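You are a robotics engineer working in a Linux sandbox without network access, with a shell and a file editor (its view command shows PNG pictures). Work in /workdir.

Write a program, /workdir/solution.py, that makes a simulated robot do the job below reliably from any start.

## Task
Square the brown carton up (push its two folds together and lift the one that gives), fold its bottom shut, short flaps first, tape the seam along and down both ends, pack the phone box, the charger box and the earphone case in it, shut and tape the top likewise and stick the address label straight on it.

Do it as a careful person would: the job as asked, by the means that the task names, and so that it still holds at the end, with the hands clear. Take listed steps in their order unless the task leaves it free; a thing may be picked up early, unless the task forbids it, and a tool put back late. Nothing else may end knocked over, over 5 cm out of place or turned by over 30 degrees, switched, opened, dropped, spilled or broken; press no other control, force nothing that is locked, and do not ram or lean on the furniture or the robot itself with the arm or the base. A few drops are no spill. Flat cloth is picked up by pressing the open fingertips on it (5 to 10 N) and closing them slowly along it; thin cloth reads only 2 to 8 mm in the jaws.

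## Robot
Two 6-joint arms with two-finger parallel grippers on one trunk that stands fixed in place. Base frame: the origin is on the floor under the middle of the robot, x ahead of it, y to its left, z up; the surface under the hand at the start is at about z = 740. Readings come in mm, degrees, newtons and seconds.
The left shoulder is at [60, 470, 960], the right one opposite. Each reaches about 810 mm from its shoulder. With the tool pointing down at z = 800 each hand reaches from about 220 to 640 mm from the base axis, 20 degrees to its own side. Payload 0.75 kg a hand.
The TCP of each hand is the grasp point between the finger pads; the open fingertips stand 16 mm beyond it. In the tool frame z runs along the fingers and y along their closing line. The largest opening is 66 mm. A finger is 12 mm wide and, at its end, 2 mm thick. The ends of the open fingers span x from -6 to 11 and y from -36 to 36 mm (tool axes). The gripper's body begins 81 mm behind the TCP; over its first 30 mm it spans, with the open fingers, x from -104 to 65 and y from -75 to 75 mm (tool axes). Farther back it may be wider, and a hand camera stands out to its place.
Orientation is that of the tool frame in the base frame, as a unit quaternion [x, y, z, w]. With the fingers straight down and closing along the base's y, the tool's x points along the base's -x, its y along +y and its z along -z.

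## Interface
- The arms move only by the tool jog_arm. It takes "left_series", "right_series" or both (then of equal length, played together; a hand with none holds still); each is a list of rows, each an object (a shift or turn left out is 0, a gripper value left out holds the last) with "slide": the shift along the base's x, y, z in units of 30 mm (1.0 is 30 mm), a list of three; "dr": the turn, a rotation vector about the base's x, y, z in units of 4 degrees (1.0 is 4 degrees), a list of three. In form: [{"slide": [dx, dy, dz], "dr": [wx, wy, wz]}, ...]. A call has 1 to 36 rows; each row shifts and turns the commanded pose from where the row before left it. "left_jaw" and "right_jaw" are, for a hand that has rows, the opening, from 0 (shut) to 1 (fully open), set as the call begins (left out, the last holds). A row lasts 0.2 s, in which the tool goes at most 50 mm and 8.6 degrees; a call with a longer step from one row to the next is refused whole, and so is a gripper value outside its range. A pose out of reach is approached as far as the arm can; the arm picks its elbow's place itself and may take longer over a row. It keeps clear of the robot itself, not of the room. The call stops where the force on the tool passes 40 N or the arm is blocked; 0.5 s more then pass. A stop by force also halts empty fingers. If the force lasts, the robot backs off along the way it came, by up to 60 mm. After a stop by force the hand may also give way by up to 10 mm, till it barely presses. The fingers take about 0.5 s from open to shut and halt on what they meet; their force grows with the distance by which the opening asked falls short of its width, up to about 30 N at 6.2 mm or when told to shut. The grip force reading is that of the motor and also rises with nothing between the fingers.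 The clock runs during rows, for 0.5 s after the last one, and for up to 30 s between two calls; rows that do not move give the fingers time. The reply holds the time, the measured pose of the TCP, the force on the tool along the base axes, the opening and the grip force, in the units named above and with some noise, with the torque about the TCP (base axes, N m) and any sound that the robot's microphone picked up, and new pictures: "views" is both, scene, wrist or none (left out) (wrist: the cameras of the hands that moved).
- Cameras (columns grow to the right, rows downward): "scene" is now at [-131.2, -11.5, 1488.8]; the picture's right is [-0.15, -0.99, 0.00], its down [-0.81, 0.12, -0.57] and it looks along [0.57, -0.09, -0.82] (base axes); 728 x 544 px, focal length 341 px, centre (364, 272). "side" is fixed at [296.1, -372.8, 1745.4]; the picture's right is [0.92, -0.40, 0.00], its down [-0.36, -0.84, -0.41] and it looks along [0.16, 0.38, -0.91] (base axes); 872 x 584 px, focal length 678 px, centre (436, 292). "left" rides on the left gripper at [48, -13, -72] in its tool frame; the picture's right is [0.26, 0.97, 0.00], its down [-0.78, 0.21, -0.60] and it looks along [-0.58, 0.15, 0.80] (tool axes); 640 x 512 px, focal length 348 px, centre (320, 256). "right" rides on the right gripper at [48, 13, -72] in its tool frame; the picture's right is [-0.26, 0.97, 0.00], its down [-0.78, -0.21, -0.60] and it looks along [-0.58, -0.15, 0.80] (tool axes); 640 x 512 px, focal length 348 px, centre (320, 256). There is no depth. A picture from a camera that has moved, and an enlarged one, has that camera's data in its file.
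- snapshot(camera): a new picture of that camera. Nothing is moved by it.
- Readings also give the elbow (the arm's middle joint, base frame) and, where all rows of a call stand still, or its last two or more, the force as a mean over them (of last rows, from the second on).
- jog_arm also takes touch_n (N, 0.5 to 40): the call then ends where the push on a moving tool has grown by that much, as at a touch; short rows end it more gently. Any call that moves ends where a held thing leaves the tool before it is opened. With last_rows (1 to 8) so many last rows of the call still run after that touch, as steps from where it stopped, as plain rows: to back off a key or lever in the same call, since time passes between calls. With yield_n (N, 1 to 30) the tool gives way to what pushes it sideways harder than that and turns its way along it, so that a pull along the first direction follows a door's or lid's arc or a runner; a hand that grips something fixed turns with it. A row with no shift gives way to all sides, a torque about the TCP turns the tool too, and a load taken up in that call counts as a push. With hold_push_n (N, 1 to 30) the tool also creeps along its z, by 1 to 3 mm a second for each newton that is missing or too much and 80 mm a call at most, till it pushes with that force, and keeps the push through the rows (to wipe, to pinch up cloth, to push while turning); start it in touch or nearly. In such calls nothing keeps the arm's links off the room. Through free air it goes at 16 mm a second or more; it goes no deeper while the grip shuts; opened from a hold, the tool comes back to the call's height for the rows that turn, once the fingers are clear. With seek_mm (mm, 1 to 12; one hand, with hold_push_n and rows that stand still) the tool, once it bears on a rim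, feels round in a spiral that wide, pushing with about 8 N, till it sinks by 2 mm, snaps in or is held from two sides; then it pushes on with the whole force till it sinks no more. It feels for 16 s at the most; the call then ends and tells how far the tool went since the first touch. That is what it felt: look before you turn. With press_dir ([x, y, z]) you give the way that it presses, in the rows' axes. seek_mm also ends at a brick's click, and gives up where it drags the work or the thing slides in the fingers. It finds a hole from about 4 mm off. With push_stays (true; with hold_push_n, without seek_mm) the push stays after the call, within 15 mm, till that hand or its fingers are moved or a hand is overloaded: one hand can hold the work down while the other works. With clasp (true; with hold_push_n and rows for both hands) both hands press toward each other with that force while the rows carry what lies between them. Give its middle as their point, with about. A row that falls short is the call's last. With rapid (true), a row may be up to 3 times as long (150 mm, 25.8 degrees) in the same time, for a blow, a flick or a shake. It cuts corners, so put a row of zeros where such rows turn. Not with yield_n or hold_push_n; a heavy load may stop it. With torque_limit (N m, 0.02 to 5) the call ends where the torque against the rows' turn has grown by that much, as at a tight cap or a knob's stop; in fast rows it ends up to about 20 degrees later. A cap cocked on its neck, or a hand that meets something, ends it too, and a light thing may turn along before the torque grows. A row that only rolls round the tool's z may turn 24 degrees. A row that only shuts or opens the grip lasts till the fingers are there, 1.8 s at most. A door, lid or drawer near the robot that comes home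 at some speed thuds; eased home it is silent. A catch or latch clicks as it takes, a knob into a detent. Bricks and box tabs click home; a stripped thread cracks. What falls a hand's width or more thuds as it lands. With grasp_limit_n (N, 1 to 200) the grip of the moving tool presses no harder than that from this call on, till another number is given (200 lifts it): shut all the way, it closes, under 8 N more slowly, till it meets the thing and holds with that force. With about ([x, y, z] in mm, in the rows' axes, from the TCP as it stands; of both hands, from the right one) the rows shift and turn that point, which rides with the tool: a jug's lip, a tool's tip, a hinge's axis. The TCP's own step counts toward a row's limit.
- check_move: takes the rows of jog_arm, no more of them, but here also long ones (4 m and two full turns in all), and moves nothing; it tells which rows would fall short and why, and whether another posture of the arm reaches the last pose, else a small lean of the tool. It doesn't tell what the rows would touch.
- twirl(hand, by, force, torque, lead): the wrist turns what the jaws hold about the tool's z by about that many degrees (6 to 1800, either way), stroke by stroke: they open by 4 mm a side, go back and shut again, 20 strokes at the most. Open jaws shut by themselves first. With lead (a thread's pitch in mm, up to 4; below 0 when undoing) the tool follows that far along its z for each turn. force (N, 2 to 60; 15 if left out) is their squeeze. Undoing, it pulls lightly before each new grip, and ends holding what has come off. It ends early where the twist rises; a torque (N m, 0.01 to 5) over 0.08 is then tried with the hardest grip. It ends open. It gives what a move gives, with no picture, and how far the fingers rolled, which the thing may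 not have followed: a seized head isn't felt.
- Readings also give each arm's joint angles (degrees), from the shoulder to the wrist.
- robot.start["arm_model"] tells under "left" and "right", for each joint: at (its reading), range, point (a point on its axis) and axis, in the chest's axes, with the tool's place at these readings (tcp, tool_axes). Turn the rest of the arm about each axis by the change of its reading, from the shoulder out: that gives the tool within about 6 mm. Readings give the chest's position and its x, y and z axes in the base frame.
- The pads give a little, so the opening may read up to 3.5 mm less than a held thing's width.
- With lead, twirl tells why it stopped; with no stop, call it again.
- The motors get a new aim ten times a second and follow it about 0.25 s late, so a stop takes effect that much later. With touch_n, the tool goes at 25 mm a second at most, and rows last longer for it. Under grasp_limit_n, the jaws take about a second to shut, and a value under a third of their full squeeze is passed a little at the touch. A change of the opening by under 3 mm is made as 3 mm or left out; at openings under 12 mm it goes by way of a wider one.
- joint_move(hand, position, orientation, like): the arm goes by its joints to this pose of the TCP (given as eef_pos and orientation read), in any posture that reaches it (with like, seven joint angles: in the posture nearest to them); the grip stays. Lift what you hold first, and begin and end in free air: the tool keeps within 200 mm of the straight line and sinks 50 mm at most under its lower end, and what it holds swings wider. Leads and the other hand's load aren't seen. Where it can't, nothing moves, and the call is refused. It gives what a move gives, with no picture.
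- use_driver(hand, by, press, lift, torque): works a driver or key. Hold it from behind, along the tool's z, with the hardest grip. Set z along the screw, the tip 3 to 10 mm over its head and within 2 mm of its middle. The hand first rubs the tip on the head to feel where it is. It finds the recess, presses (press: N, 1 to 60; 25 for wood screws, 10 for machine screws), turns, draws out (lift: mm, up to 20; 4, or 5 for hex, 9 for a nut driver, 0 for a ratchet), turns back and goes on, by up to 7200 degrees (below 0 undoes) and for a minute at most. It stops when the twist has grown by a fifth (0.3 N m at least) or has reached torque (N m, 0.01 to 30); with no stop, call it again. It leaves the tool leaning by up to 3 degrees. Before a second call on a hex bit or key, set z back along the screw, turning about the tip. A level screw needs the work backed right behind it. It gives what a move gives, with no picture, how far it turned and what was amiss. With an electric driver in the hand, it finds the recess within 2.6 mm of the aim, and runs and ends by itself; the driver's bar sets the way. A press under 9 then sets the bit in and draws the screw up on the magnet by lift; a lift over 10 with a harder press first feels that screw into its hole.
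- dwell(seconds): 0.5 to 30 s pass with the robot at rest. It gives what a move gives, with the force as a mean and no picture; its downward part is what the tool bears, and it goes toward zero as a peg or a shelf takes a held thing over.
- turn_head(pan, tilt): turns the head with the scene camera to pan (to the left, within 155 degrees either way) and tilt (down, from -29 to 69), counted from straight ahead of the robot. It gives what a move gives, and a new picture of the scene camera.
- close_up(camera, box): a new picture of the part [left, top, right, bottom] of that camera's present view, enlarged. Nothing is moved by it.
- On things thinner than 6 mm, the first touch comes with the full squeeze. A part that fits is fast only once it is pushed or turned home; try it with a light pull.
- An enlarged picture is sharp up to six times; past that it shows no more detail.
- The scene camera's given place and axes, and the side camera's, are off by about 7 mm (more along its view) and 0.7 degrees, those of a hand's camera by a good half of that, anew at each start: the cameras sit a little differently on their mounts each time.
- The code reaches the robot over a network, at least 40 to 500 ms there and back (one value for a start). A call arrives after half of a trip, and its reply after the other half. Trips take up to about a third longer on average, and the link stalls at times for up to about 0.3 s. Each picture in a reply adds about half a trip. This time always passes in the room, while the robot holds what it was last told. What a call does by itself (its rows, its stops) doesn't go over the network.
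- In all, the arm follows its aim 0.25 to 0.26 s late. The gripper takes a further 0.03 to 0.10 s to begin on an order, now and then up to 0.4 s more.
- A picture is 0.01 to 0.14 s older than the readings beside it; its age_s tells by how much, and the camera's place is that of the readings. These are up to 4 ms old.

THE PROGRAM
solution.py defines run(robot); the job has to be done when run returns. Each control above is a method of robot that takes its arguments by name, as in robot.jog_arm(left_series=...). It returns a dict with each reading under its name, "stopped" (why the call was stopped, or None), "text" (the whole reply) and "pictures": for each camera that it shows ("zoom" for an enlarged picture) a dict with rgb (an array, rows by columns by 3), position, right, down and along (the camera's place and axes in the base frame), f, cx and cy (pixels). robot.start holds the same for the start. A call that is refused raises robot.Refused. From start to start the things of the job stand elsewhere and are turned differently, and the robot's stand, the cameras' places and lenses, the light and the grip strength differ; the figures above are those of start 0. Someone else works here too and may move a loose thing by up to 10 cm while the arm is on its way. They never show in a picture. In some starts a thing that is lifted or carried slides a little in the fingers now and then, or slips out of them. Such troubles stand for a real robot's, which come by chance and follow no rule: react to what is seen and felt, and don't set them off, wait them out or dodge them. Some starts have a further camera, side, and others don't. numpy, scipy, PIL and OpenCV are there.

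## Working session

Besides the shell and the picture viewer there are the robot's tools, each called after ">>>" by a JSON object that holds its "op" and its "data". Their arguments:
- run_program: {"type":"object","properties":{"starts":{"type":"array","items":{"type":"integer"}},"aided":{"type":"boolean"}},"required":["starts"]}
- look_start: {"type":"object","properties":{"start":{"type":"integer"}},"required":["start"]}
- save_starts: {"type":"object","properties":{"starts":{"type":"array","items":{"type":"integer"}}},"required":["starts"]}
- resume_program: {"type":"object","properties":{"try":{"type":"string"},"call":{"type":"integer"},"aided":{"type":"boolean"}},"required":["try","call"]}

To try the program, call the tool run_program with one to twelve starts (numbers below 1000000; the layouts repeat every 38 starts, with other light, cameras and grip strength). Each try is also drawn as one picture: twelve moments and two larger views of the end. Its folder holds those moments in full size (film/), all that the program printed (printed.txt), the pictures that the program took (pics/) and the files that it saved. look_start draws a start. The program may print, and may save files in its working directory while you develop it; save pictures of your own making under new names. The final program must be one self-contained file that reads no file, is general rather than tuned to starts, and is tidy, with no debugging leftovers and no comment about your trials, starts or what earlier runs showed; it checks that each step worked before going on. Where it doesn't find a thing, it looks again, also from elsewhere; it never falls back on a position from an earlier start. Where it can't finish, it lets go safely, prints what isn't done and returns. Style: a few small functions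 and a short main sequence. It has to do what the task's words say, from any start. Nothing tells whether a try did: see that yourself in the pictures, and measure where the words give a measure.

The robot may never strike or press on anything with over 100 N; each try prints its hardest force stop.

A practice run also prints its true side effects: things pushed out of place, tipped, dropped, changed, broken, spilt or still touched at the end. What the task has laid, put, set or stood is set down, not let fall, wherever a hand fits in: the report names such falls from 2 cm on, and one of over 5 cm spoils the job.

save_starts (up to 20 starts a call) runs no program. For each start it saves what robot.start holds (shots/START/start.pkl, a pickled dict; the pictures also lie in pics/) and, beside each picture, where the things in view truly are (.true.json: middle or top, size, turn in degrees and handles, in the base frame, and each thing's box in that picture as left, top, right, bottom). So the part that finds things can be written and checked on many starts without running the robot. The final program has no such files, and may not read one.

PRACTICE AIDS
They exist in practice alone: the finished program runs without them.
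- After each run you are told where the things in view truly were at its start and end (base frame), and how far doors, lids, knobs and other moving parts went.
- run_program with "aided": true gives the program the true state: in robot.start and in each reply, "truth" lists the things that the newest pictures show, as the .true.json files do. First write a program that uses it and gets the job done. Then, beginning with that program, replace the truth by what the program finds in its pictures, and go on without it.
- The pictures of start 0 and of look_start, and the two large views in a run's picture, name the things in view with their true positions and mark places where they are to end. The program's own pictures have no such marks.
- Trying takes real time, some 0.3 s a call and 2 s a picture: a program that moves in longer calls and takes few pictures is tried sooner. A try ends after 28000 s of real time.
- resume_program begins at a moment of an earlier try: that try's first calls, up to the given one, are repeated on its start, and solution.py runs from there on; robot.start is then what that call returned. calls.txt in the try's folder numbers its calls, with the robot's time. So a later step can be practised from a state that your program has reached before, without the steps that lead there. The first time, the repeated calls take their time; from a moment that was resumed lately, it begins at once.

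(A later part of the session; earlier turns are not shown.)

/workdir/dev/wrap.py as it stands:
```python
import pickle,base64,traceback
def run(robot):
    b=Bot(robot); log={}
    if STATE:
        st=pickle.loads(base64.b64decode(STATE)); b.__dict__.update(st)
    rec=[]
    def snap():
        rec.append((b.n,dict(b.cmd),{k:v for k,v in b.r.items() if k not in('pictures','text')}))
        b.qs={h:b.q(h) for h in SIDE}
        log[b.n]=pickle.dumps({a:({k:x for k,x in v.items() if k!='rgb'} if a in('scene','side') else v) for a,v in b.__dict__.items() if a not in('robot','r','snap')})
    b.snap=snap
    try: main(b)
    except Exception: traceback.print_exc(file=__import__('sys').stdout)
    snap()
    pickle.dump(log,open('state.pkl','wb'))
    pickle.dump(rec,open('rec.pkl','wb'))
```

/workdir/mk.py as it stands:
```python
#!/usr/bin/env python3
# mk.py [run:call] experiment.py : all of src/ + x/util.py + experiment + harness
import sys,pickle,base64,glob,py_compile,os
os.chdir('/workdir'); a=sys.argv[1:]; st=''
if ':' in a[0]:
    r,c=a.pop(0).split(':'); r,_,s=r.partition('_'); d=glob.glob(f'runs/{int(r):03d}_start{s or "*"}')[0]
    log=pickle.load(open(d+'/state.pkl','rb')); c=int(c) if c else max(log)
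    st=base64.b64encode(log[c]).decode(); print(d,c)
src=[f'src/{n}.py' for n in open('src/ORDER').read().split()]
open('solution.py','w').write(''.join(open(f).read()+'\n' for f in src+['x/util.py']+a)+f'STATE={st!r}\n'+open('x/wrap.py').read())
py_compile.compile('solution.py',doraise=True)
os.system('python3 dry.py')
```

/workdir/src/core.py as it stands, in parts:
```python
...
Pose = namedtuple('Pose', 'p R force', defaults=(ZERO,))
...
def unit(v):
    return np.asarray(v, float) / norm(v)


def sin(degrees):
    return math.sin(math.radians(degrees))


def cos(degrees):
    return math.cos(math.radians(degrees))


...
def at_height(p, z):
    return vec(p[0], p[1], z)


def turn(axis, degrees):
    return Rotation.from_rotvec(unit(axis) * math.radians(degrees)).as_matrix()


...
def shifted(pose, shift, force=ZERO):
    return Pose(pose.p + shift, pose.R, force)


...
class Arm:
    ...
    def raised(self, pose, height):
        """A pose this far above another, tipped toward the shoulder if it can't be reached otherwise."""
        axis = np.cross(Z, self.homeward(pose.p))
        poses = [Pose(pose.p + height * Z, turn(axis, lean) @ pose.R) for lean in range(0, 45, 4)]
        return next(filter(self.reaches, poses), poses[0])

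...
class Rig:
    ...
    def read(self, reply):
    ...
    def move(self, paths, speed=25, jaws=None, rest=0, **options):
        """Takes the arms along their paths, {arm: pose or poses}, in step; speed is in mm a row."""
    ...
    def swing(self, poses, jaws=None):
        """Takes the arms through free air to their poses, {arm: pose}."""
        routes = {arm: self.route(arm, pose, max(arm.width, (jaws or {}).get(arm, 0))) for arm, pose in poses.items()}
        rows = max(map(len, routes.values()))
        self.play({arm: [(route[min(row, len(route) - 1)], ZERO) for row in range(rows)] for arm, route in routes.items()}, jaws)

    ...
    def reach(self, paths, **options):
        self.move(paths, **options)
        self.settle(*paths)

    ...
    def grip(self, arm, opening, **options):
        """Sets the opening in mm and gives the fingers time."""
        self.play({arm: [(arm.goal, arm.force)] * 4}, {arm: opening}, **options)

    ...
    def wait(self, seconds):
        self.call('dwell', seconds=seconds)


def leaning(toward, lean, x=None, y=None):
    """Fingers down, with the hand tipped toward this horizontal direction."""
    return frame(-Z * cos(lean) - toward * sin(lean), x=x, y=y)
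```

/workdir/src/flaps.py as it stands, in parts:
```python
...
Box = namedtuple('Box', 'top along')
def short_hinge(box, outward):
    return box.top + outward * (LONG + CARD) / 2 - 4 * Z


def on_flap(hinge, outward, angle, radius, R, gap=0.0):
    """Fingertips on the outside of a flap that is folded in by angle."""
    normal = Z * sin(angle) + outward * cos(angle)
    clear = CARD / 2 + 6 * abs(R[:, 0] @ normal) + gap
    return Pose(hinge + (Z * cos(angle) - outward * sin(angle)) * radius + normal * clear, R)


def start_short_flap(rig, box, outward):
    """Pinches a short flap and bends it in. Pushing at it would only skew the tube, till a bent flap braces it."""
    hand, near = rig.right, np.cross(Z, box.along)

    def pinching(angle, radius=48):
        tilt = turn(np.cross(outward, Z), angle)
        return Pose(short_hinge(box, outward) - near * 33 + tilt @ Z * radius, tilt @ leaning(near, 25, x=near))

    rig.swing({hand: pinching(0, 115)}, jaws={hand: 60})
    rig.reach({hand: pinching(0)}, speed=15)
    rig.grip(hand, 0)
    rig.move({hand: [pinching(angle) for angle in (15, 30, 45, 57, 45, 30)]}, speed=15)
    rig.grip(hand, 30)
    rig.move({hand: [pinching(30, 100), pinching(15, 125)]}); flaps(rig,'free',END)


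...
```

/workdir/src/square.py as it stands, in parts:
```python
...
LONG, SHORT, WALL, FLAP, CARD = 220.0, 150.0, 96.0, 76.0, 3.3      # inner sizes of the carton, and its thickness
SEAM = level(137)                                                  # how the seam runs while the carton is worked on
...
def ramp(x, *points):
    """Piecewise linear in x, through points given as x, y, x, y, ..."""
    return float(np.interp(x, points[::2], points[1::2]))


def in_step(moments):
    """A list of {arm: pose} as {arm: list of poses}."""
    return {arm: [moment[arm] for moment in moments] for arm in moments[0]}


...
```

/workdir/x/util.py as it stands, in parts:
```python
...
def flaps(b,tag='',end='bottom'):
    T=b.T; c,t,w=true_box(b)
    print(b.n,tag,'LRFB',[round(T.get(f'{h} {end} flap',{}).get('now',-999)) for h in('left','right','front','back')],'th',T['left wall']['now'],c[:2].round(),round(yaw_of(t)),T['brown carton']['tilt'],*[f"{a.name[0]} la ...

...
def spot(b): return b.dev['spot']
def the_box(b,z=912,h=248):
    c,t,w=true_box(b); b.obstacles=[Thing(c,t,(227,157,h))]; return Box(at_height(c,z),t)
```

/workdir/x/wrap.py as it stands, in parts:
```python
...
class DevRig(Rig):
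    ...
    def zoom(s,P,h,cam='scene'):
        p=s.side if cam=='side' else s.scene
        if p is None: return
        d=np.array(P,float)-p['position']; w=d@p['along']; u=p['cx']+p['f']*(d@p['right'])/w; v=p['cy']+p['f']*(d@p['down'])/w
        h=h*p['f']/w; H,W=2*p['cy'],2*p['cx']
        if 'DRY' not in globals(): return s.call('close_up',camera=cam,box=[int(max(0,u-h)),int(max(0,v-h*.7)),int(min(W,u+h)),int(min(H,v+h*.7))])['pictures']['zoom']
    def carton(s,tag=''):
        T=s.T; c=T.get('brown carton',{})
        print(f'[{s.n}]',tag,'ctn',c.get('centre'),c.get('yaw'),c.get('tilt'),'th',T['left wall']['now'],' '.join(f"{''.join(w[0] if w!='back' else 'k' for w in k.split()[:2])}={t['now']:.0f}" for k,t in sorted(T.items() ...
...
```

>>> {"op": "resume_program", "data": {"try": "075_start25", "call": 58, "aided": true}}

```text
start 25: the program ran to its end; ended at 243 s after 27 calls; force stops 0; side effects: none; picture: runs/079_start25/film.png
truly, at the start (base frame, mm): brown carton middle [430.0, -145.0, 742.0], turned -90.0 degrees; phone box middle [320.0, 80.0, 757.0], turned -88.0 degrees; brown carton inside top [388.0, -145.0, 818.0], turned -90.0 degrees; charger box middle [396.0, 152.0, 757.0], turned 4.0 degrees; earphone case middle [604.0, -40.0, 752.0], turned -114.0 degrees; address label middle [585.0, 80.0, 815.0], turned -90.0 degrees; brown carton back wall middle [430.0, -295.0, 751.0], turned to 178.0 degrees (shut 90.0, open 0.0); brown carton back top flap middle [516.0, -295.0, 751.0], turned to 0.0 degrees (shut 90.0, open 0.0); brown carton back bottom flap middle [344.0, -295.0, 751.0], turned to 0.0 degrees (shut 90.0, open 0.0); brown carton front top flap middle [516.0, -145.0, 742.0], turned to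 0.0 degrees (shut 90.0, open 0.0); brown carton left wall middle [430.0, -110.0, 748.0], turned to 2.0 degrees (shut 90.0, open 0.0); brown carton left top flap middle [512.0, -110.0, 748.0], turned to 0.0 degrees (shut 90.0, open 0.0); brown carton front bottom flap middle [344.0, -145.0, 742.0], turned to 0.0 degrees (shut 90.0, open 0.0); brown carton left bottom flap middle [348.0, -110.0, 748.0], turned to 0.0 degrees (shut 90.0, open 0.0); blue tape gun middle [464.0, -543.0, 769.0], turned 5.0 degrees; yellow test lead middle [325.0, 336.0, 743.0]
truly, at the end (base frame, mm): brown carton middle [414.0, -48.0, 864.0], turned 158.0 degrees; phone box middle [314.0, 147.0, 757.0], turned -88.0 degrees; brown carton inside top [385.0, -119.0, 906.0], turned 158.0 degrees; charger box middle [396.0, 152.0, 757.0], turned 4.0 degrees; earphone case middle [604.0, -40.0, 752.0], turned -114.0 degrees; address label middle [585.0, 80.0, 815.0], turned -90.0 degrees; brown carton left bottom flap middle [456.0, -147.0, 928.0], turned to 58.2 degrees (shut 90.0, open 0.0); brown carton right bottom flap middle [309.0, -90.0, 926.0], turned to 62.2 degrees (shut 90.0, open 0.0); brown carton left wall middle [485.0, -160.0, 864.0], turned to 87.4 degrees (shut 90.0, open 0.0); brown carton right wall middle [278.0, -76.0, 864.0], turned to 87.4 degrees (shut 90.0, open 0.0); brown carton back bottom flap middle [349.0, -190.0, 950.0], turned to -4.4 degrees (shut 90.0, open 0.0); brown carton front bottom flap middle [414.0, -47.0, 950.0], turned to -1.5 degrees (shut 90.0, open 0.0); brown carton back wall middle [350.0, -188.0, 864.0], turned to 92.6 degrees (shut 90.0, open 0.0); brown carton left top flap middle [485.0, -160.0, 782.0], turned to 0.0 degrees (shut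 90.0, open 0.0); brown carton right top flap middle [278.0, -76.0, 782.0], turned to -0.0 degrees (shut 90.0, open 0.0); brown carton back top flap middle [350.0, -188.0, 778.0], turned to 0.2 degrees (shut 90.0, open 0.0)
truly, parts that move: brown carton back wall turns from 90 (shut) to 0 (open) degrees: 178 at the start, 91.9 to 178 on the way, 92.6 at the end; brown carton back top flap turns from 90 (shut) to 0 (open) degrees: 0 at the start, -2.9 to 0.2 on the way, 0.2 at the end; brown carton back bottom flap turns from 90 (shut) to 0 (open) degrees: 0 at the start, -4.6 to 0 on the way, -4.4 at the end; brown carton front top flap turns from 90 (shut) to 0 (open) degrees: 0 at the start, -0.4 to 6.3 on the way, 6.3 at the end; brown carton left wall turns from 90 (shut) to 0 (open) degrees: 2 at the start, 2 to 88.1 on the way, 87.4 at the end; brown carton left top flap turns from 90 (shut) to 0 (open) degrees: 0 at the start, 0 to 0 on the way, 0 at the end; brown carton front bottom flap turns from 90 (shut) to 0 (open) degrees: 0 at the start, -3.5 to 0.3 on the way, -1.5 at the end; brown carton left bottom flap turns from 90 (shut) to 0 (open) degrees: 0 at the start, 0 to 98.2 on the way, 58.2 at the end
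65 free LRFB [0, 23, 0, -5] th 85.3 [ 382. -103.] 149 90 l lag[ 1.  0. -6.] F2 r lag[-2. -1. -2.] F6
72 free LRFB [24, 23, -1, -5] th 86.9 [ 382. -118.] 154 90 l lag[ 1. -0. -7.] F2 r lag[ 1. -0.  1.] F11
77 ready LRFB [24, 23, -1, -5] th 86.9 [ 382. -118.] 154 90 l lag[ 0. -1. -2.] F12 r lag[ 1. -1. -2.] F5
78 45 LRFB [38, 37, -1, -5] th 86.4 [ 382. -118.] 157 90 l lag[-5. -5. -6.] F17 r lag[ 8. -3. -3.] F19
79 65 LRFB [53, 54, -1, -5] th 86.0 [ 383. -118.] 158 90 l lag[ -3.  -6. -10.] F14 r lag[ 8. -3. -8.] F17
80 90 LRFB [76, 72, -4, -5] th 86.7 [ 383. -115.] 157 90 l lag[  4.  -2. -15.] F19 r lag[-3.  1. -9.] F13
81 115 LRFB [97, 94, -1, -5] th 87.5 [ 384. -113.] 157 90 l lag[ 10.   2. -13.] F11 r lag[-10.   3.  -6.] F13
82 135 LRFB [98, 104, -1, -5] th 88.0 [ 387. -109.] 157 90 l lag[ 15.   8. -14.] F12 r lag[-15.   8. -13.] F22
84 dwelt LRFB [98, 104, -1, -4] th 88.0 [ 387. -109.] 157 90 l lag[ 15.   8. -14.] F6 r lag[-14.   9. -13.] F18
85 free LRFB [58, 62, -2, -4] th 87.4 [ 382. -118.] 158 90 l lag[-0.  0. -3.] F17 r lag[ 1.  0. -0.] F10
```

```bash
cd /workdir; python3 - <<'E'
s=open('src/flaps.py').read()
i=s.index("def start_short_flap")
s=s[:i]+'''def start_short_flap(rig, box, goal, end):
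    """Pinches a short flap, draws the carton to its goal and bends the flap in.

    Pushing at the flap would only skew the tube, as long as no bent flap braces it.
    """
    def pinching(where, angle, radius=48):
        outward, near = where.along * end, np.cross(Z, where.along)
        tilt = turn(np.cross(outward, Z), angle)
        return Pose(short_hinge(where, outward) - near * 33 + tilt @ Z * radius, tilt @ leaning(near, 25, x=near))

    hand = rig.right
    rig.swing({hand: pinching(box, 0, 115)}, jaws={hand: 60})
    rig.reach({hand: pinching(box, 0)}, speed=15)
    rig.grip(hand, 0)
    rig.move({hand: [pinching(goal, angle) for angle in (0, 20, 40, 58)]}, speed=12, rest=3); flaps(rig,'bent',END)
    rig.move({hand: pinching(goal, 30)}, speed=15)
    rig.grip(hand, 30)
    rig.move({hand: [pinching(goal, 30, 100), pinching(goal, 15, 125)]}); flaps(rig,'free',END)


def fold_short_flaps(rig, box):
    """Folds both short flaps in at once, and creases them past level so that they stay down."""
    def hands(angle, radius, gap=0.0):
        poses = {}
        for arm in rig.arms:
            outward = box.along * arm.side
            R = leaning(outward, ramp(angle, 60, 24 if arm is rig.left else 14, 135, 14), x=box.along)
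            poses[arm] = on_flap(short_hinge(box, outward), outward, angle, radius, R, gap)
        return poses

    clear = {arm: arm.raised(pose, 45) for arm, pose in hands(0, 55, 15).items()}
    rig.swing(clear, jaws={rig.left: 66, rig.right: 66})
    rig.reach(hands(0, 55, 15))
    rig.move(in_step([hands(angle, 55) for angle in (15, 40, 65, 90)]), speed=12, rest=2); flaps(rig,90,END)
    rig.move(in_step([hands(65, 55), hands(40, 55, 6)]), speed=15)
    rig.reach(hands(40, 32, 6), jaws={rig.left: 0, rig.right: 0}, rest=2); flaps(rig,'back',END)
    for a in (65,90,115,135,150):
        rig.move(in_step([hands(a-10,32),hands(a,32)]), speed=12); flaps(rig,a,END)
    rig.zoom(box.top,200)
    rig.wait(30); flaps(rig,'dwelt',END)
    rig.move(in_step([hands(110, 32), hands(70, 32), hands(45, 32, 30)]), speed=15); flaps(rig,'free',END)


def fold_long_flaps(rig, box):
    """Folds both long flaps in at once."""
    def hands(angle, gap=0.0):
        poses = {}
        for arm in rig.arms:
            outward = np.cross(box.along, Z) * arm.side
            toward = unit(outward + 1.2 * box.along) if arm is rig.left else outward
            poses[arm] = on_flap(box.top + outward * (SHORT + CARD) / 2, outward, angle, 48, leaning(toward, 50, x=toward), gap)
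        return poses

    rig.swing(hands(0, 40), jaws={rig.left: 0, rig.right: 66})
    rig.reach(hands(0, 15)); flaps(rig,'ready',END)
    for a in (30,60,90,105):
        rig.move(in_step([hands(a-15),hands(a)]), speed=12); flaps(rig,a,END)
    rig.wait(15)
    rig.move(in_step([hands(70), hands(40), hands(20, 30)]), speed=15); flaps(rig,'free',END)
'''
open('src/flaps.py','w').write(s)
E
cat > x/f1.py <<'E'
END='bottom'
def main(b):
    for s in (1,-1): start_short_flap(b,the_box(b),Box(at_height(spot(b),912),SEAM),s)
    fold_short_flaps(b,the_box(b))
    fold_long_flaps(b,the_box(b))
E
./mk.py 75:58 x/f1.py
```

```text
dry right: [  27.  -28.   50.  -71.    3. -153.] .. [ 64.  34. 146. 150.  99.  85.] left: [ 39.  12.  52. -15.  27. -66.] .. [72. 42. 92. 48. 84. 39.]
runs/075_start25 58
```

```bash
cd /workdir; python3 - <<'E'
s=open('src/flaps.py').read()
s=s.replace("unit(outward + 1.2 * box.along) if arm is rig.left else outward","unit(outward + box.along * arm.side)").replace("leaning(toward, 50, x=toward)","leaning(toward, 55, x=toward)").replace("jaws={rig.left: 0, rig.right: 66}","jaws={rig.left: 0, rig.right: 0}")
open('src/flaps.py','w').write(s)
E
./mk.py 75:58 x/f1.py
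```

```text
dry right: [  19.  -10.   50.  -71.   45. -121.] .. [ 64.  34. 133.  74.  99.  85.] left: [ 39.  12.  52. -15.  30. -83.] .. [72. 42. 92. 65. 84. 39.]
runs/075_start25 58
```

>>> {"op": "resume_program", "data": {"try": "075_start25", "call": 58, "aided": true}}

```text
start 25: the program ran to its end; ended at 272 s after 43 calls; force stops 0; side effects: post carton back bottom is still touched; post carton front bottom is still touched; picture: runs/080_start25/film.png
truly, at the start (base frame, mm): brown carton middle [430.0, -145.0, 742.0], turned -90.0 degrees; phone box middle [320.0, 80.0, 757.0], turned -88.0 degrees; brown carton inside top [388.0, -145.0, 818.0], turned -90.0 degrees; charger box middle [396.0, 152.0, 757.0], turned 4.0 degrees; earphone case middle [604.0, -40.0, 752.0], turned -114.0 degrees; address label middle [585.0, 80.0, 815.0], turned -90.0 degrees; brown carton back wall middle [430.0, -295.0, 751.0], turned to 178.0 degrees (shut 90.0, open 0.0); brown carton back top flap middle [516.0, -295.0, 751.0], turned to 0.0 degrees (shut 90.0, open 0.0); brown carton back bottom flap middle [344.0, -295.0, 751.0], turned to 0.0 degrees (shut 90.0, open 0.0); brown carton front top flap middle [516.0, -145.0, 742.0], turned to 0.0 degrees (shut 90.0, open 0.0); brown carton left wall middle [430.0, -110.0, 748.0], turned to 2.0 degrees (shut 90.0, open 0.0); brown carton left top flap middle [512.0, -110.0, 748.0], turned to 0.0 degrees (shut 90.0, open 0.0); brown carton front bottom flap middle [344.0, -145.0, 742.0], turned to 0.0 degrees (shut 90.0, open 0.0); brown carton left bottom flap middle [348.0, -110.0, 748.0], turned to 0.0 degrees (shut 90.0, open 0.0); blue tape gun middle [464.0, -543.0, 769.0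], turned 5.0 degrees; yellow test lead middle [325.0, 336.0, 743.0]
truly, at the end (base frame, mm): brown carton middle [464.0, -37.0, 861.0], turned 134.0 degrees; phone box middle [314.0, 147.0, 757.0], turned -88.0 degrees; brown carton inside top [409.0, -89.0, 904.0], turned 134.0 degrees; charger box middle [396.0, 152.0, 757.0], turned 4.0 degrees; earphone case middle [604.0, -40.0, 752.0], turned -114.0 degrees; address label middle [585.0, 80.0, 815.0], turned -90.0 degrees; brown carton front bottom flap middle [462.0, -39.0, 947.0], turned to 6.3 degrees (shut 90.0, open 0.0); brown carton back bottom flap middle [357.0, -138.0, 949.0], turned to 7.8 degrees (shut 90.0, open 0.0); brown carton back wall middle [353.0, -143.0, 863.0], turned to 90.3 degrees (shut 90.0, open 0.0); brown carton left bottom flap middle [462.0, -144.0, 920.0], turned to 69.1 degrees (shut 90.0, open 0.0); brown carton right bottom flap middle [357.0, -35.0, 917.0], turned to 73.8 degrees (shut 90.0, open 0.0); brown carton left wall middle [486.0, -171.0, 862.0], turned to 89.8 degrees (shut 90.0, open 0.0); brown carton right wall middle [331.0, -9.0, 862.0], turned to 89.8 degrees (shut 90.0, open 0.0); brown carton back top flap middle [348.0, -147.0, 777.0], turned to -8.7 degrees (shut 90.0, open 0.0); brown carton front top flap middle [455.0, -45.0, 776.0], turned to 16.6 degrees (shut 90.0, open 0.0); brown carton left top flap middle [485.0, -171.0, 780.0], turned to 0.0 degrees (shut 90.0, open 0.0)
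truly, parts that move: brown carton back wall turns from 90 (shut) to 0 (open) degrees: 178 at the start, 90.2 to 178 on the way, 90.3 at the end; brown carton back top flap turns from 90 (shut) to 0 (open) degrees: 0 at the start, -8.9 to 1.3 on the way, -8.7 at the end; brown carton back bottom flap turns from 90 (shut) to 0 (open) degrees: 0 at the start, -5.3 to 8.5 on the way, 7.8 at the end; brown carton front top flap turns from 90 (shut) to 0 (open) degrees: 0 at the start, 0 to 16.6 on the way, 16.6 at the end; brown carton left wall turns from 90 (shut) to 0 (open) degrees: 2 at the start, 2 to 89.8 on the way, 89.8 at the end; brown carton left top flap turns from 90 (shut) to 0 (open) degrees: 0 at the start, 0 to 0 on the way, 0 at the end; brown carton front bottom flap turns from 90 (shut) to 0 (open) degrees: 0 at the start, -0.2 to 6.9 on the way, 6.3 at the end; brown carton left bottom flap turns from 90 (shut) to 0 (open) degrees: 0 at the start, 0 to 117.2 on the way, 69.1 at the end
.] F2 r lag[-1.  1.  1.] F5
73 bent LRFB [57, 27, 0, -5] th 87.2 [ 373. -116.] 141 89 l lag[ 1.  0. -7.] F2 r lag[ 0.  1. -2.] F3
76 free LRFB [28, 27, 0, -5] th 88.1 [ 371. -121.] 141 90 l lag[ 1.  0. -7.] F0 r lag[-1.  1. -1.] F6
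82 90 LRFB [78, 78, 0, -5] th 88.3 [ 369. -117.] 143 90 l lag[ -1.  -4. -13.] F16 r lag[ 3.  2. -7.] F8
85 back LRFB [39, 40, 0, -5] th 88.5 [ 369. -117.] 143 90 l lag[-1. -0. -0.] F7 r lag[ 1.  1. -0.] F4
86 65 LRFB [51, 57, 0, -5] th 88.1 [ 369. -117.] 143 90 l lag[-1. -3. -8.] F13 r lag[ 5.  0. -4.] F14
87 90 LRFB [75, 70, 0, -5] th 87.8 [ 370. -117.] 144 90 l lag[  0.  -4. -12.] F16 r lag[ 1.  0. -4.] F9
88 115 LRFB [96, 83, 0, -5] th 87.8 [ 370. -117.] 144 90 l lag[  3.  -3. -16.] F13 r lag[-0.  2. -7.] F10
89 135 LRFB [117, 99, 0, -5] th 87.7 [ 372. -115.] 144 90 l lag[  7.  -1. -18.] F7 r lag[-2.  4. -8.] F14
90 150 LRFB [116, 123, 0, -5] th 87.7 [ 372. -114.] 144 90 l lag[  7.   2. -12.] F17 r lag[ -7.   5. -15.] F24
92 dwelt LRFB [116, 122, 0, -5] th 87.6 [ 371. -115.] 144 90 l lag[  6.   3. -14.] F7 r lag[ -7.   4. -14.] F23
93 free LRFB [69, 74, 0, -5] th 87.6 [ 369. -117.] 144 90 l lag[ 1. -0. -2.] F15 r lag[-3.  2.  2.] F12
98 ready LRFB [69, 74, 0, -5] th 87.6 [ 369. -117.] 144 90 l lag[1. 0. 1.] F2 r lag[-0.  1. -2.] F5
99 30 LRFB [69, 74, 6, 8] th 89.6 [ 384. -108.] 138 90 l lag[10. 42. -6.] F15 r lag[ 1. -2. -3.] F17
100 60 LRFB [69, 74, 7, 8] th 89.6 [399. -98.] 134 90 l lag[ 16.  77. -16.] F21 r lag[ 0. -3. -6.] F25
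STOP 101 stopped in row 2 (left hand): the arm was blocked; the commanded pose is now the measured one
Traceback (most recent call last):
  File "solution.py", line 702, in fold_long_flaps
    rig.move(in_step([hands(a-15),hands(a)]), speed=12); flaps(rig,a,END)
    ~~~~~~~~^^^^^^^^^^^^^^^^^^^^^^^^^^^^^^^^^^^^^^^^^^^
  File "solution.py", line 277, in move
    self.play({arm: track[1:] + track[-1:] * rest for arm, track in tracks.items()}, jaws, **options)
    ~~~~~~~~~^^^^^^^^^^^^^^^^^^^^^^^^^^^^^^^^^^^^^^^^^^^^^^^^^^^^^^^^^^^^^^^^^^^^^^^^^^^^^^^^^^^^^^^^
  File "solution.py", line 788, in play
    Rig.play(s,*a,**k); s.snap()
    ~~~~~~~~^^^^^^^^^^
  File "solution.py", line 321, in play
    raise Trouble(reply['stopped'] or 'an arm was in its own way or the other one\'s')
<run_path>.Trouble: stopped in row 2 (left hand): the arm was blocked; the commanded pose is now the measured one
[101] end L[473. -38. 953.] lag[0. 0. 0.] F[-2.  4.  0.] w0 R[ 356. -140.  945.] lag[0. 0. 0.] F[-2. -2.  3.] w0
```

```bash
cd /workdir; python3 - <<'E'
s=open('src/flaps.py').read()
s=s.replace('''def on_flap(hinge, outward, angle, radius, R, gap=0.0):
    """Fingertips on the outside of a flap that is folded in by angle."""''','''def on_flap(hinge, outward, angle, radius, R, gap=0.0, moment=0.0):
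    """Fingertips on the outside of a flap that is folded in by angle, and bearing on it with this moment."""''')
s=s.replace("* radius + normal * clear, R)","* radius + normal * clear, R, -normal * moment / radius)")
s=s.replace("    def hands(angle, radius, gap=0.0):","    def hands(angle, radius, gap=0.0, moment=0.0):").replace("outward, angle, radius, R, gap)","outward, angle, radius, R, gap, moment)")
s=s.replace("[hands(angle, 55) for angle in (15, 40, 65, 90)]","[hands(angle, 55, moment=3.5 * (angle - 15)) for angle in (15, 40, 65, 90)]")
s=s.replace("""    for a in (65,90,115,135,150):
        rig.move(in_step([hands(a-10,32),hands(a,32)]), speed=12)""","""    for a in (65,90,115,135,145):
        rig.move(in_step([hands(x,32,moment=3*(x-40)) for x in (a-10,a)]), speed=12)""")
s=s.replace("    def hands(angle, gap=0.0):","    def hands(angle, gap=0.0, moment=0.0):").replace("x=toward), gap)","x=toward), gap, moment)")
s=s.replace("[hands(a-15),hands(a)]","[hands(x,moment=min(10*x,150+2.5*x)) for x in (a-15,a)]").replace("(30,60,90,105)","(30,60,90)")
open('src/flaps.py','w').write(s)
E
cat > x/f1.py <<'E'
END='bottom'
def main(b):
    fold_short_flaps(b,the_box(b))
    fold_long_flaps(b,the_box(b))
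E
./mk.py 80:76 x/f1.py
```

```text
dry left: [ 39.  12.  49. -15.  30. -80.] .. [73. 44. 92. 61. 85. 39.] right: [  17.  -11.   50.  -15.   54. -119.] .. [ 46.  33. 133.  72. 103.  72.]
runs/080_start25 76
```

>>> {"op": "resume_program", "data": {"try": "080_start25", "call": 76, "aided": true}}

```text
start 25: the program ran to its end; ended at 293 s after 29 calls; force stops 0; side effects: none; picture: runs/081_start25/film.png
truly, at the start (base frame, mm): brown carton middle [430.0, -145.0, 742.0], turned -90.0 degrees; phone box middle [320.0, 80.0, 757.0], turned -88.0 degrees; brown carton inside top [388.0, -145.0, 818.0], turned -90.0 degrees; charger box middle [396.0, 152.0, 757.0], turned 4.0 degrees; earphone case middle [604.0, -40.0, 752.0], turned -114.0 degrees; address label middle [585.0, 80.0, 815.0], turned -90.0 degrees; brown carton back wall middle [430.0, -295.0, 751.0], turned to 178.0 degrees (shut 90.0, open 0.0); brown carton back top flap middle [516.0, -295.0, 751.0], turned to 0.0 degrees (shut 90.0, open 0.0); brown carton back bottom flap middle [344.0, -295.0, 751.0], turned to 0.0 degrees (shut 90.0, open 0.0); brown carton front top flap middle [516.0, -145.0, 742.0], turned to 0.0 degrees (shut 90.0, open 0.0); brown carton left wall middle [430.0, -110.0, 748.0], turned to 2.0 degrees (shut 90.0, open 0.0); brown carton left top flap middle [512.0, -110.0, 748.0], turned to 0.0 degrees (shut 90.0, open 0.0); brown carton front bottom flap middle [344.0, -145.0, 742.0], turned to 0.0 degrees (shut 90.0, open 0.0); brown carton left bottom flap middle [348.0, -110.0, 748.0], turned to 0.0 degrees (shut 90.0, open 0.0); blue tape gun middle [464.0, -543.0, 769.0], turned 5.0 degrees; yellow test lead middle [325.0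, 336.0, 743.0]
truly, at the end (base frame, mm): brown carton middle [371.0, -108.0, 864.0], turned 146.0 degrees; phone box middle [314.0, 147.0, 757.0], turned -88.0 degrees; brown carton inside top [328.0, -171.0, 906.0], turned 146.0 degrees; charger box middle [396.0, 152.0, 757.0], turned 4.0 degrees; earphone case middle [604.0, -40.0, 752.0], turned -114.0 degrees; address label middle [585.0, 80.0, 815.0], turned -90.0 degrees; brown carton back bottom flap middle [297.0, -207.0, 936.0], turned to 51.6 degrees (shut 90.0, open 0.0); brown carton front bottom flap middle [371.0, -109.0, 950.0], turned to 1.3 degrees (shut 90.0, open 0.0); brown carton left bottom flap middle [387.0, -210.0, 909.0], turned to 89.5 degrees (shut 90.0, open 0.0); brown carton right bottom flap middle [264.0, -129.0, 905.0], turned to 95.1 degrees (shut 90.0, open 0.0); brown carton back wall middle [280.0, -231.0, 864.0], turned to 92.6 degrees (shut 90.0, open 0.0); brown carton left wall middle [418.0, -233.0, 864.0], turned to 87.4 degrees (shut 90.0, open 0.0); brown carton right wall middle [233.0, -107.0, 864.0], turned to 87.4 degrees (shut 90.0, open 0.0); brown carton back top flap middle [280.0, -231.0, 778.0], turned to 1.1 degrees (shut 90.0, open 0.0); brown carton front top flap middle [371.0, -108.0, 778.0], turned to 0.3 degrees (shut 90.0, open 0.0); brown carton left top flap middle [418.0, -233.0, 782.0], turned to 0.0 degrees (shut 90.0, open 0.0)
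truly, parts that move: brown carton back wall turns from 90 (shut) to 0 (open) degrees: 178 at the start, 91.1 to 178 on the way, 92.6 at the end; brown carton back top flap turns from 90 (shut) to 0 (open) degrees: 0 at the start, -0.3 to 5.1 on the way, 1.1 at the end; brown carton back bottom flap turns from 90 (shut) to 0 (open) degrees: 0 at the start, -5.8 to 90.4 on the way, 51.6 at the end; brown carton front top flap turns from 90 (shut) to 0 (open) degrees: 0 at the start, -2.3 to 2.3 on the way, 0.3 at the end; brown carton left wall turns from 90 (shut) to 0 (open) degrees: 2 at the start, 2 to 88.9 on the way, 87.4 at the end; brown carton left top flap turns from 90 (shut) to 0 (open) degrees: 0 at the start, 0 to 0 on the way, 0 at the end; brown carton front bottom flap turns from 90 (shut) to 0 (open) degrees: 0 at the start, -0.8 to 12.3 on the way, 1.3 at the end; brown carton left bottom flap turns from 90 (shut) to 0 (open) degrees: 0 at the start, 0 to 145.8 on the way, 89.5 at the end
82 90 LRFB [96, 100, 0, -5] th 88.8 [ 369. -116.] 142 90 l lag[-3. -3.  5.] F17 r lag[3. 0. 7.] F9
87 back LRFB [49, 52, 0, -5] th 88.9 [ 369. -115.] 142 90 l lag[-0. -0. -1.] F10 r lag[ 1. -0.  2.] F15
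88 65 LRFB [65, 74, 0, -5] th 88.3 [ 370. -117.] 142 90 l lag[-0. -2.  3.] F15 r lag[1. 0. 3.] F14
89 90 LRFB [98, 104, 0, -5] th 88.3 [ 369. -118.] 142 90 l lag[-2. -3.  5.] F14 r lag[ 2. -1.  5.] F9
90 115 LRFB [128, 140, -1, -5] th 88.3 [ 369. -117.] 142 90 l lag[-2.  2. 15.] F9 r lag[-2. -2. 11.] F7
91 135 LRFB [146, 156, -1, -5] th 88.3 [ 369. -117.] 142 90 l lag[-4.  1. 18.] F10 r lag[-1. -3. 10.] F11
92 145 LRFB [146, 157, -1, -6] th 88.3 [ 371. -115.] 142 90 l lag[-1.  3. 14.] F28 r lag[-4. -0.  6.] F17
94 dwelt LRFB [146, 157, -1, -6] th 88.3 [ 371. -115.] 142 90 l lag[-2.  3. 11.] F10 r lag[-4.  0.  6.] F16
95 free LRFB [88, 95, -1, -6] th 88.4 [ 370. -116.] 142 90 l lag[ 1. -4. -4.] F14 r lag[-2.  1. -2.] F13
100 ready LRFB [88, 95, -1, -6] th 88.4 [ 370. -116.] 142 90 l lag[ 1.  1. -1.] F13 r lag[-1.  1. -1.] F7
101 30 LRFB [88, 95, 12, 27] th 87.5 [ 373. -114.] 142 90 l lag[ 9. 24.  2.] F14 r lag[-0.  0.  1.] F15
102 60 LRFB [88, 95, 9, 69] th 87.4 [ 369. -119.] 142 90 l lag[13. 40.  8.] F12 r lag[ 0. -3.  7.] F14
103 90 LRFB [91, 95, 1, 90] th 87.4 [ 340. -152.] 149 90 l lag[-3. 10. 30.] F5 r lag[-2. -3.  7.] F15
105 free LRFB [90, 95, 1, 52] th 87.4 [ 325. -170.] 146 90 l lag[ 1. -2.  1.] F13 r lag[-1. -1.  0.] F8
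```

```bash
cd /workdir; cat > x/f2.py <<'E'
END='bottom'
def main(b):
    box=the_box(b); w=np.cross(Z,box.along)
    for i in range(7):
        b.move({arm:shifted(arm.target,w*arm.side*7+Z*(4 if i<2 else 0),w*arm.side*min(3,max(0,i-1))) for arm in b.arms},speed=7); flaps(b,i,END)
        if i in (3,6): b.zoom(box.top+30*Z,200)
    b.zoom(box.top+30*Z,200,'side')
E
./mk.py 81:100 x/f2.py
```

```text
dry left: [ 44.  30.  77.  54.  34. -77.] .. [ 50.  31.  80.  58.  37. -69.] right: [  21.   -2.  119.   66.   58. -115.] .. [  25.    4.  127.   66.   60. -110.]
runs/081_start25 100
```

>>> {"op": "resume_program", "data": {"try": "081_start25", "call": 100, "aided": true}}

```text
start 25: the program ran to its end; ended at 280 s after 10 calls; force stops 0; side effects: post carton back bottom is still touched; post carton front bottom is still touched; picture: runs/082_start25/film.png
truly, at the start (base frame, mm): brown carton middle [430.0, -145.0, 742.0], turned -90.0 degrees; phone box middle [320.0, 80.0, 757.0], turned -88.0 degrees; brown carton inside top [388.0, -145.0, 818.0], turned -90.0 degrees; charger box middle [396.0, 152.0, 757.0], turned 4.0 degrees; earphone case middle [604.0, -40.0, 752.0], turned -114.0 degrees; address label middle [585.0, 80.0, 815.0], turned -90.0 degrees; brown carton back wall middle [430.0, -295.0, 751.0], turned to 178.0 degrees (shut 90.0, open 0.0); brown carton back top flap middle [516.0, -295.0, 751.0], turned to 0.0 degrees (shut 90.0, open 0.0); brown carton back bottom flap middle [344.0, -295.0, 751.0], turned to 0.0 degrees (shut 90.0, open 0.0); brown carton front top flap middle [516.0, -145.0, 742.0], turned to 0.0 degrees (shut 90.0, open 0.0); brown carton left wall middle [430.0, -110.0,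 748.0], turned to 2.0 degrees (shut 90.0, open 0.0); brown carton left top flap middle [512.0, -110.0, 748.0], turned to 0.0 degrees (shut 90.0, open 0.0); brown carton front bottom flap middle [344.0, -145.0, 742.0], turned to 0.0 degrees (shut 90.0, open 0.0); brown carton left bottom flap middle [348.0, -110.0, 748.0], turned to 0.0 degrees (shut 90.0, open 0.0); blue tape gun middle [464.0, -543.0, 769.0], turned 5.0 degrees; yellow test lead middle [325.0, 336.0, 743.0]
truly, at the end (base frame, mm): brown carton middle [434.0, -56.0, 867.0], turned 138.0 degrees; phone box middle [314.0, 147.0, 757.0], turned -88.0 degrees; brown carton inside top [382.0, -113.0, 907.0], turned 138.0 degrees; charger box middle [396.0, 152.0, 757.0], turned 4.0 degrees; earphone case middle [604.0, -40.0, 752.0], turned -114.0 degrees; address label middle [585.0, 80.0, 815.0], turned -90.0 degrees; brown carton front bottom flap middle [426.0, -65.0, 951.0], turned to 14.8 degrees (shut 90.0, open 0.0); brown carton back bottom flap middle [334.0, -156.0, 948.0], turned to 21.5 degrees (shut 90.0, open 0.0); brown carton back wall middle [325.0, -165.0, 864.0], turned to 92.6 degrees (shut 90.0, open 0.0); brown carton left bottom flap middle [435.0, -160.0, 911.0], turned to 88.4 degrees (shut 90.0, open 0.0); brown carton right bottom flap middle [324.0, -62.0, 906.0], turned to 95.3 degrees (shut 90.0, open 0.0); brown carton left wall middle [462.0, -186.0, 865.0], turned to 87.4 degrees (shut 90.0, open 0.0); brown carton right wall middle [297.0, -35.0, 865.0], turned to 87.4 degrees (shut 90.0, open 0.0); brown carton front top flap middle [434.0, -56.0, 780.0], turned to 1.4 degrees (shut 90.0, open 0.0); brown carton back top flap middle [327.0, -164.0, 778.0], turned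 to 0.5 degrees (shut 90.0, open 0.0); brown carton right top flap middle [298.0, -34.0, 783.0], turned to -0.0 degrees (shut 90.0, open 0.0)
truly, parts that move: brown carton back wall turns from 90 (shut) to 0 (open) degrees: 178 at the start, 91.1 to 178 on the way, 92.6 at the end; brown carton back top flap turns from 90 (shut) to 0 (open) degrees: 0 at the start, 0 to 2 on the way, 0.5 at the end; brown carton back bottom flap turns from 90 (shut) to 0 (open) degrees: 0 at the start, -5.8 to 21.5 on the way, 21.5 at the end; brown carton front top flap turns from 90 (shut) to 0 (open) degrees: 0 at the start, 0 to 2.3 on the way, 1.4 at the end; brown carton left wall turns from 90 (shut) to 0 (open) degrees: 2 at the start, 2 to 88.9 on the way, 87.4 at the end; brown carton left top flap turns from 90 (shut) to 0 (open) degrees: 0 at the start, 0 to 0 on the way, 0 at the end; brown carton front bottom flap turns from 90 (shut) to 0 (open) degrees: 0 at the start, -0.8 to 14.9 on the way, 14.8 at the end; brown carton left bottom flap turns from 90 (shut) to 0 (open) degrees: 0 at the start, 0 to 145.8 on the way, 88.4 at the end
101 0 LRFB [88, 95, -1, -6] th 88.4 [ 370. -116.] 142 90 l lag[ 2.  2. -3.] F6 r lag[-1.  0.  2.] F6
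102 1 LRFB [88, 95, 1, -5] th 88.2 [ 372. -114.] 142 90 l lag[1. 5. 0.] F6 r lag[-0. -0.  2.] F7
103 2 LRFB [88, 95, 4, -1] th 87.4 [ 373. -112.] 142 90 l lag[ 3. 11. -1.] F9 r lag[-0. -2.  3.] F9
104 3 LRFB [88, 95, 7, 7] th 87.4 [ 373. -113.] 142 90 l lag[ 3. 14. -0.] F12 r lag[-1. -1.  3.] F11
106 4 LRFB [88, 95, 11, 12] th 87.4 [ 375. -112.] 141 90 l lag[ 5. 19. -2.] F13 r lag[-2. -1.  2.] F12
107 5 LRFB [88, 95, 13, 15] th 87.4 [ 378. -110.] 139 90 l lag[ 8. 27. -1.] F14 r lag[-1. -2.  3.] F13
108 6 LRFB [88, 95, 15, 19] th 87.4 [ 379. -110.] 137 89 l lag[ 9. 35. -1.] F13 r lag[-1. -3.  3.] F14
```

```bash
cd /workdir
cat > src/flaps.py <<'E'
# ---------------------------------------------------------------- flaps

# A standing carton: the middle of its upper rim, at the height of the long flaps' hinges, and the way of its seam.
Box = namedtuple('Box', 'top along')


def hinge_of(box, outward):
    """The middle of the hinge of the flap on this side."""
    if abs(outward @ box.along) > 0.7:
        return box.top + outward * (LONG + CARD) / 2 - 4 * Z
    return box.top + outward * (SHORT + CARD) / 2


def pinching(box, outward, toward, angle, radius):
    """A hand round a flap that is folded in by angle; the hand is tipped along the hinge, toward one side."""
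    offset, lean = (72, 40) if abs(toward @ box.along) > 0.7 else (-33, 25)
    tilt = turn(np.cross(outward, Z), angle)
    return Pose(hinge_of(box, outward) + toward * offset + tilt @ Z * radius, tilt @ leaning(toward, lean, x=toward))


def on_flap(box, outward, angle, radius, R, gap=0.0, moment=0.0):
    """Fingertips on the outside of a flap that is folded in by angle, bearing on it with this moment."""
    normal = Z * sin(angle) + outward * cos(angle)
    clear = CARD / 2 + 6 * abs(R[:, 0] @ normal) + gap
    return Pose(hinge_of(box, outward) + (Z * cos(angle) - outward * sin(angle)) * radius + normal * clear, R, -normal * moment / radius)


def break_crease(rig, box, goal, side):
    """Pinches the flap on one side (degrees from the seam), draws the carton to its goal and bends the flap in.

    A fresh crease is so stiff that a push would only skew or shift the carton.
    """
    hand, toward, most = (rig.left, 0, 50) if side % 180 else (rig.right, 90, 58)

    def pose(where, angle, radius=44):
        return pinching(where, turn(Z, side) @ where.along, turn(Z, toward) @ where.along, angle, radius)

    rig.swing({hand: pose(box, 0, 115)}, jaws={hand: 60})
    rig.reach({hand: pose(box, 0)}, speed=15)
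    rig.grip(hand, 0)
    rig.move({hand: [pose(goal, angle) for angle in np.linspace(0, most, 4)]}, speed=12, rest=3); flaps(rig,'bent',END)
    rig.move({hand: pose(goal, most / 2)}, speed=15)
    rig.grip(hand, 30)
    rig.move({hand: [pose(goal, most / 2, 100), pose(goal, 15, 125)]}); flaps(rig,'free',END)


def fold_short_flaps(rig, box):
    """Folds both short flaps in at once, and creases them past level so that they stay down."""
    def hands(angle, radius, **bearing):
        return {arm: on_flap(box, box.along * arm.side, angle, radius,
                             leaning(box.along * arm.side, ramp(angle, 60, 24 if arm is rig.left else 14, 135, 14), x=box.along), **bearing)
                for arm in rig.arms}

    rig.swing({arm: arm.raised(pose, 45) for arm, pose in hands(0, 55, gap=15).items()}, jaws={rig.left: 66, rig.right: 66})
    rig.reach(hands(0, 55, gap=15))
    rig.move(in_step([hands(angle, 55, moment=2.5 * (angle - 15)) for angle in (15, 40, 65, 90)]), speed=12, rest=2)
    rig.move(in_step([hands(65, 55), hands(40, 55, gap=6)]), speed=15)
    rig.reach(hands(40, 32, gap=6), jaws={rig.left: 0, rig.right: 0}, rest=2)
    rig.move(in_step([hands(angle, 32, moment=2.5 * (angle - 40)) for angle in (65, 90, 115, 140)]), speed=12); flaps(rig,'deep',END)
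    rig.wait(30)
    rig.wait(20)
    rig.move(in_step([hands(110, 32), hands(70, 32), hands(45, 32, gap=30)]), speed=15); flaps(rig,'free',END)


def fold_long_flaps(rig, box):
    """Folds both long flaps in at once."""
    def hands(angle, **bearing):
        poses = {}
        for arm in rig.arms:
            outward = np.cross(box.along, Z) * arm.side
            toward = unit(outward + box.along * arm.side)
            poses[arm] = on_flap(box, outward, angle, 48, leaning(toward, 55, x=toward), **bearing)
        return poses

    rig.swing(hands(0, gap=35), jaws={rig.left: 0, rig.right: 0})
    rig.reach(hands(10, gap=10)); flaps(rig,'ready',END)
    for a in (40,65,90):
        rig.move(in_step([hands(x,moment=4*(x-20)) for x in (a-12,a)]), speed=12); flaps(rig,a,END)
    rig.wait(15)
    rig.move(in_step([hands(70), hands(40), hands(20, gap=30)]), speed=15); flaps(rig,'free',END)
E
cat > x/f1.py <<'E'
END='bottom'
def main(b):
    for s in (270,90): break_crease(b,the_box(b),Box(at_height(spot(b),912),SEAM),s)
    fold_long_flaps(b,the_box(b))
E
./mk.py 81:95 x/f1.py
```

```text
dry left: [ 42.  16.  48. -66.  16. -80.] .. [79. 37. 99. 92. 69. 54.] right: [  18.   -9.   56.   13.   54. -119.] .. [ 29.  31. 132.  72.  98.  69.]
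runs/081_start25 95
```

>>> {"op": "resume_program", "data": {"try": "081_start25", "call": 95, "aided": true}}

```text
start 25: the program ran to its end; ended at 330 s after 28 calls; force stops 0; side effects: none; picture: runs/083_start25/film.png
truly, at the start (base frame, mm): brown carton middle [430.0, -145.0, 742.0], turned -90.0 degrees; phone box middle [320.0, 80.0, 757.0], turned -88.0 degrees; brown carton inside top [388.0, -145.0, 818.0], turned -90.0 degrees; charger box middle [396.0, 152.0, 757.0], turned 4.0 degrees; earphone case middle [604.0, -40.0, 752.0], turned -114.0 degrees; address label middle [585.0, 80.0, 815.0], turned -90.0 degrees; brown carton back wall middle [430.0, -295.0, 751.0], turned to 178.0 degrees (shut 90.0, open 0.0); brown carton back top flap middle [516.0, -295.0, 751.0], turned to 0.0 degrees (shut 90.0, open 0.0); brown carton back bottom flap middle [344.0, -295.0, 751.0], turned to 0.0 degrees (shut 90.0, open 0.0); brown carton front top flap middle [516.0, -145.0, 742.0], turned to 0.0 degrees (shut 90.0, open 0.0); brown carton left wall middle [430.0, -110.0, 748.0], turned to 2.0 degrees (shut 90.0, open 0.0); brown carton left top flap middle [512.0, -110.0, 748.0], turned to 0.0 degrees (shut 90.0, open 0.0); brown carton front bottom flap middle [344.0, -145.0, 742.0], turned to 0.0 degrees (shut 90.0, open 0.0); brown carton left bottom flap middle [348.0, -110.0, 748.0], turned to 0.0 degrees (shut 90.0, open 0.0); blue tape gun middle [464.0, -543.0, 769.0], turned 5.0 degrees; yellow test lead middle [325.0, 336.0, 743.0]
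truly, at the end (base frame, mm): brown carton middle [429.0, -59.0, 864.0], turned 134.0 degrees; phone box middle [314.0, 147.0, 757.0], turned -88.0 degrees; charger box middle [396.0, 152.0, 757.0], turned 4.0 degrees; earphone case middle [604.0, -40.0, 752.0], turned -114.0 degrees; address label middle [585.0, 80.0, 815.0], turned -90.0 degrees; brown carton front bottom flap middle [407.0, -80.0, 935.0], turned to 53.2 degrees (shut 90.0, open 0.0); brown carton back bottom flap middle [336.0, -140.0, 935.0], turned to 53.2 degrees (shut 90.0, open 0.0); brown carton back wall middle [314.0, -161.0, 864.0], turned to 92.6 degrees (shut 90.0, open 0.0); brown carton right bottom flap middle [319.0, -58.0, 905.0], turned to 95.2 degrees (shut 90.0, open 0.0); brown carton left bottom flap middle [424.0, -162.0, 908.0], turned to 90.2 degrees (shut 90.0, open 0.0); brown carton right wall middle [294.0, -30.0, 864.0], turned to 87.4 degrees (shut 90.0, open 0.0); brown carton left wall middle [449.0, -190.0, 864.0], turned to 87.4 degrees (shut 90.0, open 0.0); brown carton front top flap middle [428.0, -60.0, 778.0], turned to 2.1 degrees (shut 90.0, open 0.0); brown carton back top flap middle [314.0, -161.0, 778.0], turned to -0.0 degrees (shut 90.0, open 0.0); brown carton right top flap middle [294.0, -29.0, 782.0], turned to -0.0 degrees (shut 90.0, open 0.0); brown carton left top flap middle [449.0, -190.0, 782.0], turned to 0.0 degrees (shut 90.0, open 0.0)
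truly, parts that move: brown carton back wall turns from 90 (shut) to 0 (open) degrees: 178 at the start, 91 to 178 on the way, 92.6 at the end; brown carton back top flap turns from 90 (shut) to 0 (open) degrees: 0 at the start, -0.2 to 2.3 on the way, -0 at the end; brown carton back bottom flap turns from 90 (shut) to 0 (open) degrees: 0 at the start, -5.8 to 90.3 on the way, 53.2 at the end; brown carton front top flap turns from 90 (shut) to 0 (open) degrees: 0 at the start, 0 to 2.5 on the way, 2.1 at the end; brown carton left wall turns from 90 (shut) to 0 (open) degrees: 2 at the start, 2 to 89 on the way, 87.4 at the end; brown carton left top flap turns from 90 (shut) to 0 (open) degrees: 0 at the start, 0 to 0 on the way, 0 at the end; brown carton front bottom flap turns from 90 (shut) to 0 (open) degrees: 0 at the start, -0.8 to 90.3 on the way, 53.2 at the end; brown carton left bottom flap turns from 90 (shut) to 0 (open) degrees: 0 at the start, 0 to 145.8 on the way, 90.2 at the end
100 bent LRFB [88, 95, 46, -6] th 88.3 [ 369. -111.] 135 93 l lag[ 3. -2. -4.] F10 r lag[-2.  1. -1.] F6
103 free LRFB [88, 95, 21, -6] th 88.8 [ 372. -103.] 136 90 l lag[ 1. -0. -4.] F6 r lag[-1.  1. -1.] F5
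110 bent LRFB [88, 95, 21, 46] th 88.4 [ 370. -110.] 135 90 l lag[ 3.  0. -5.] F6 r lag[-1.  2. -1.] F3
113 free LRFB [88, 95, 21, 21] th 87.7 [ 370. -110.] 135 90 l lag[ 0. -1.  4.] F11 r lag[-1.  1. -1.] F2
118 ready LRFB [88, 95, 21, 21] th 87.7 [ 370. -110.] 135 90 l lag[ 1.  1. -8.] F10 r lag[ 0. -1.  1.] F8
119 40 LRFB [88, 95, 33, 38] th 87.4 [ 372. -110.] 134 90 l lag[ 3. 13. -2.] F9 r lag[-2. -1. -0.] F12
120 65 LRFB [89, 95, 74, 64] th 87.4 [ 372. -110.] 134 90 l lag[ 3. 12.  3.] F12 r lag[-1. -1.  0.] F13
121 90 LRFB [90, 95, 90, 90] th 87.4 [ 372. -109.] 134 90 l lag[ 1. -6. -6.] F18 r lag[-4. -1.  0.] F13
123 free LRFB [90, 95, 53, 53] th 87.4 [ 372. -110.] 134 90 l lag[ 2. -1. -7.] F6 r lag[-2.  2. -1.] F9
```

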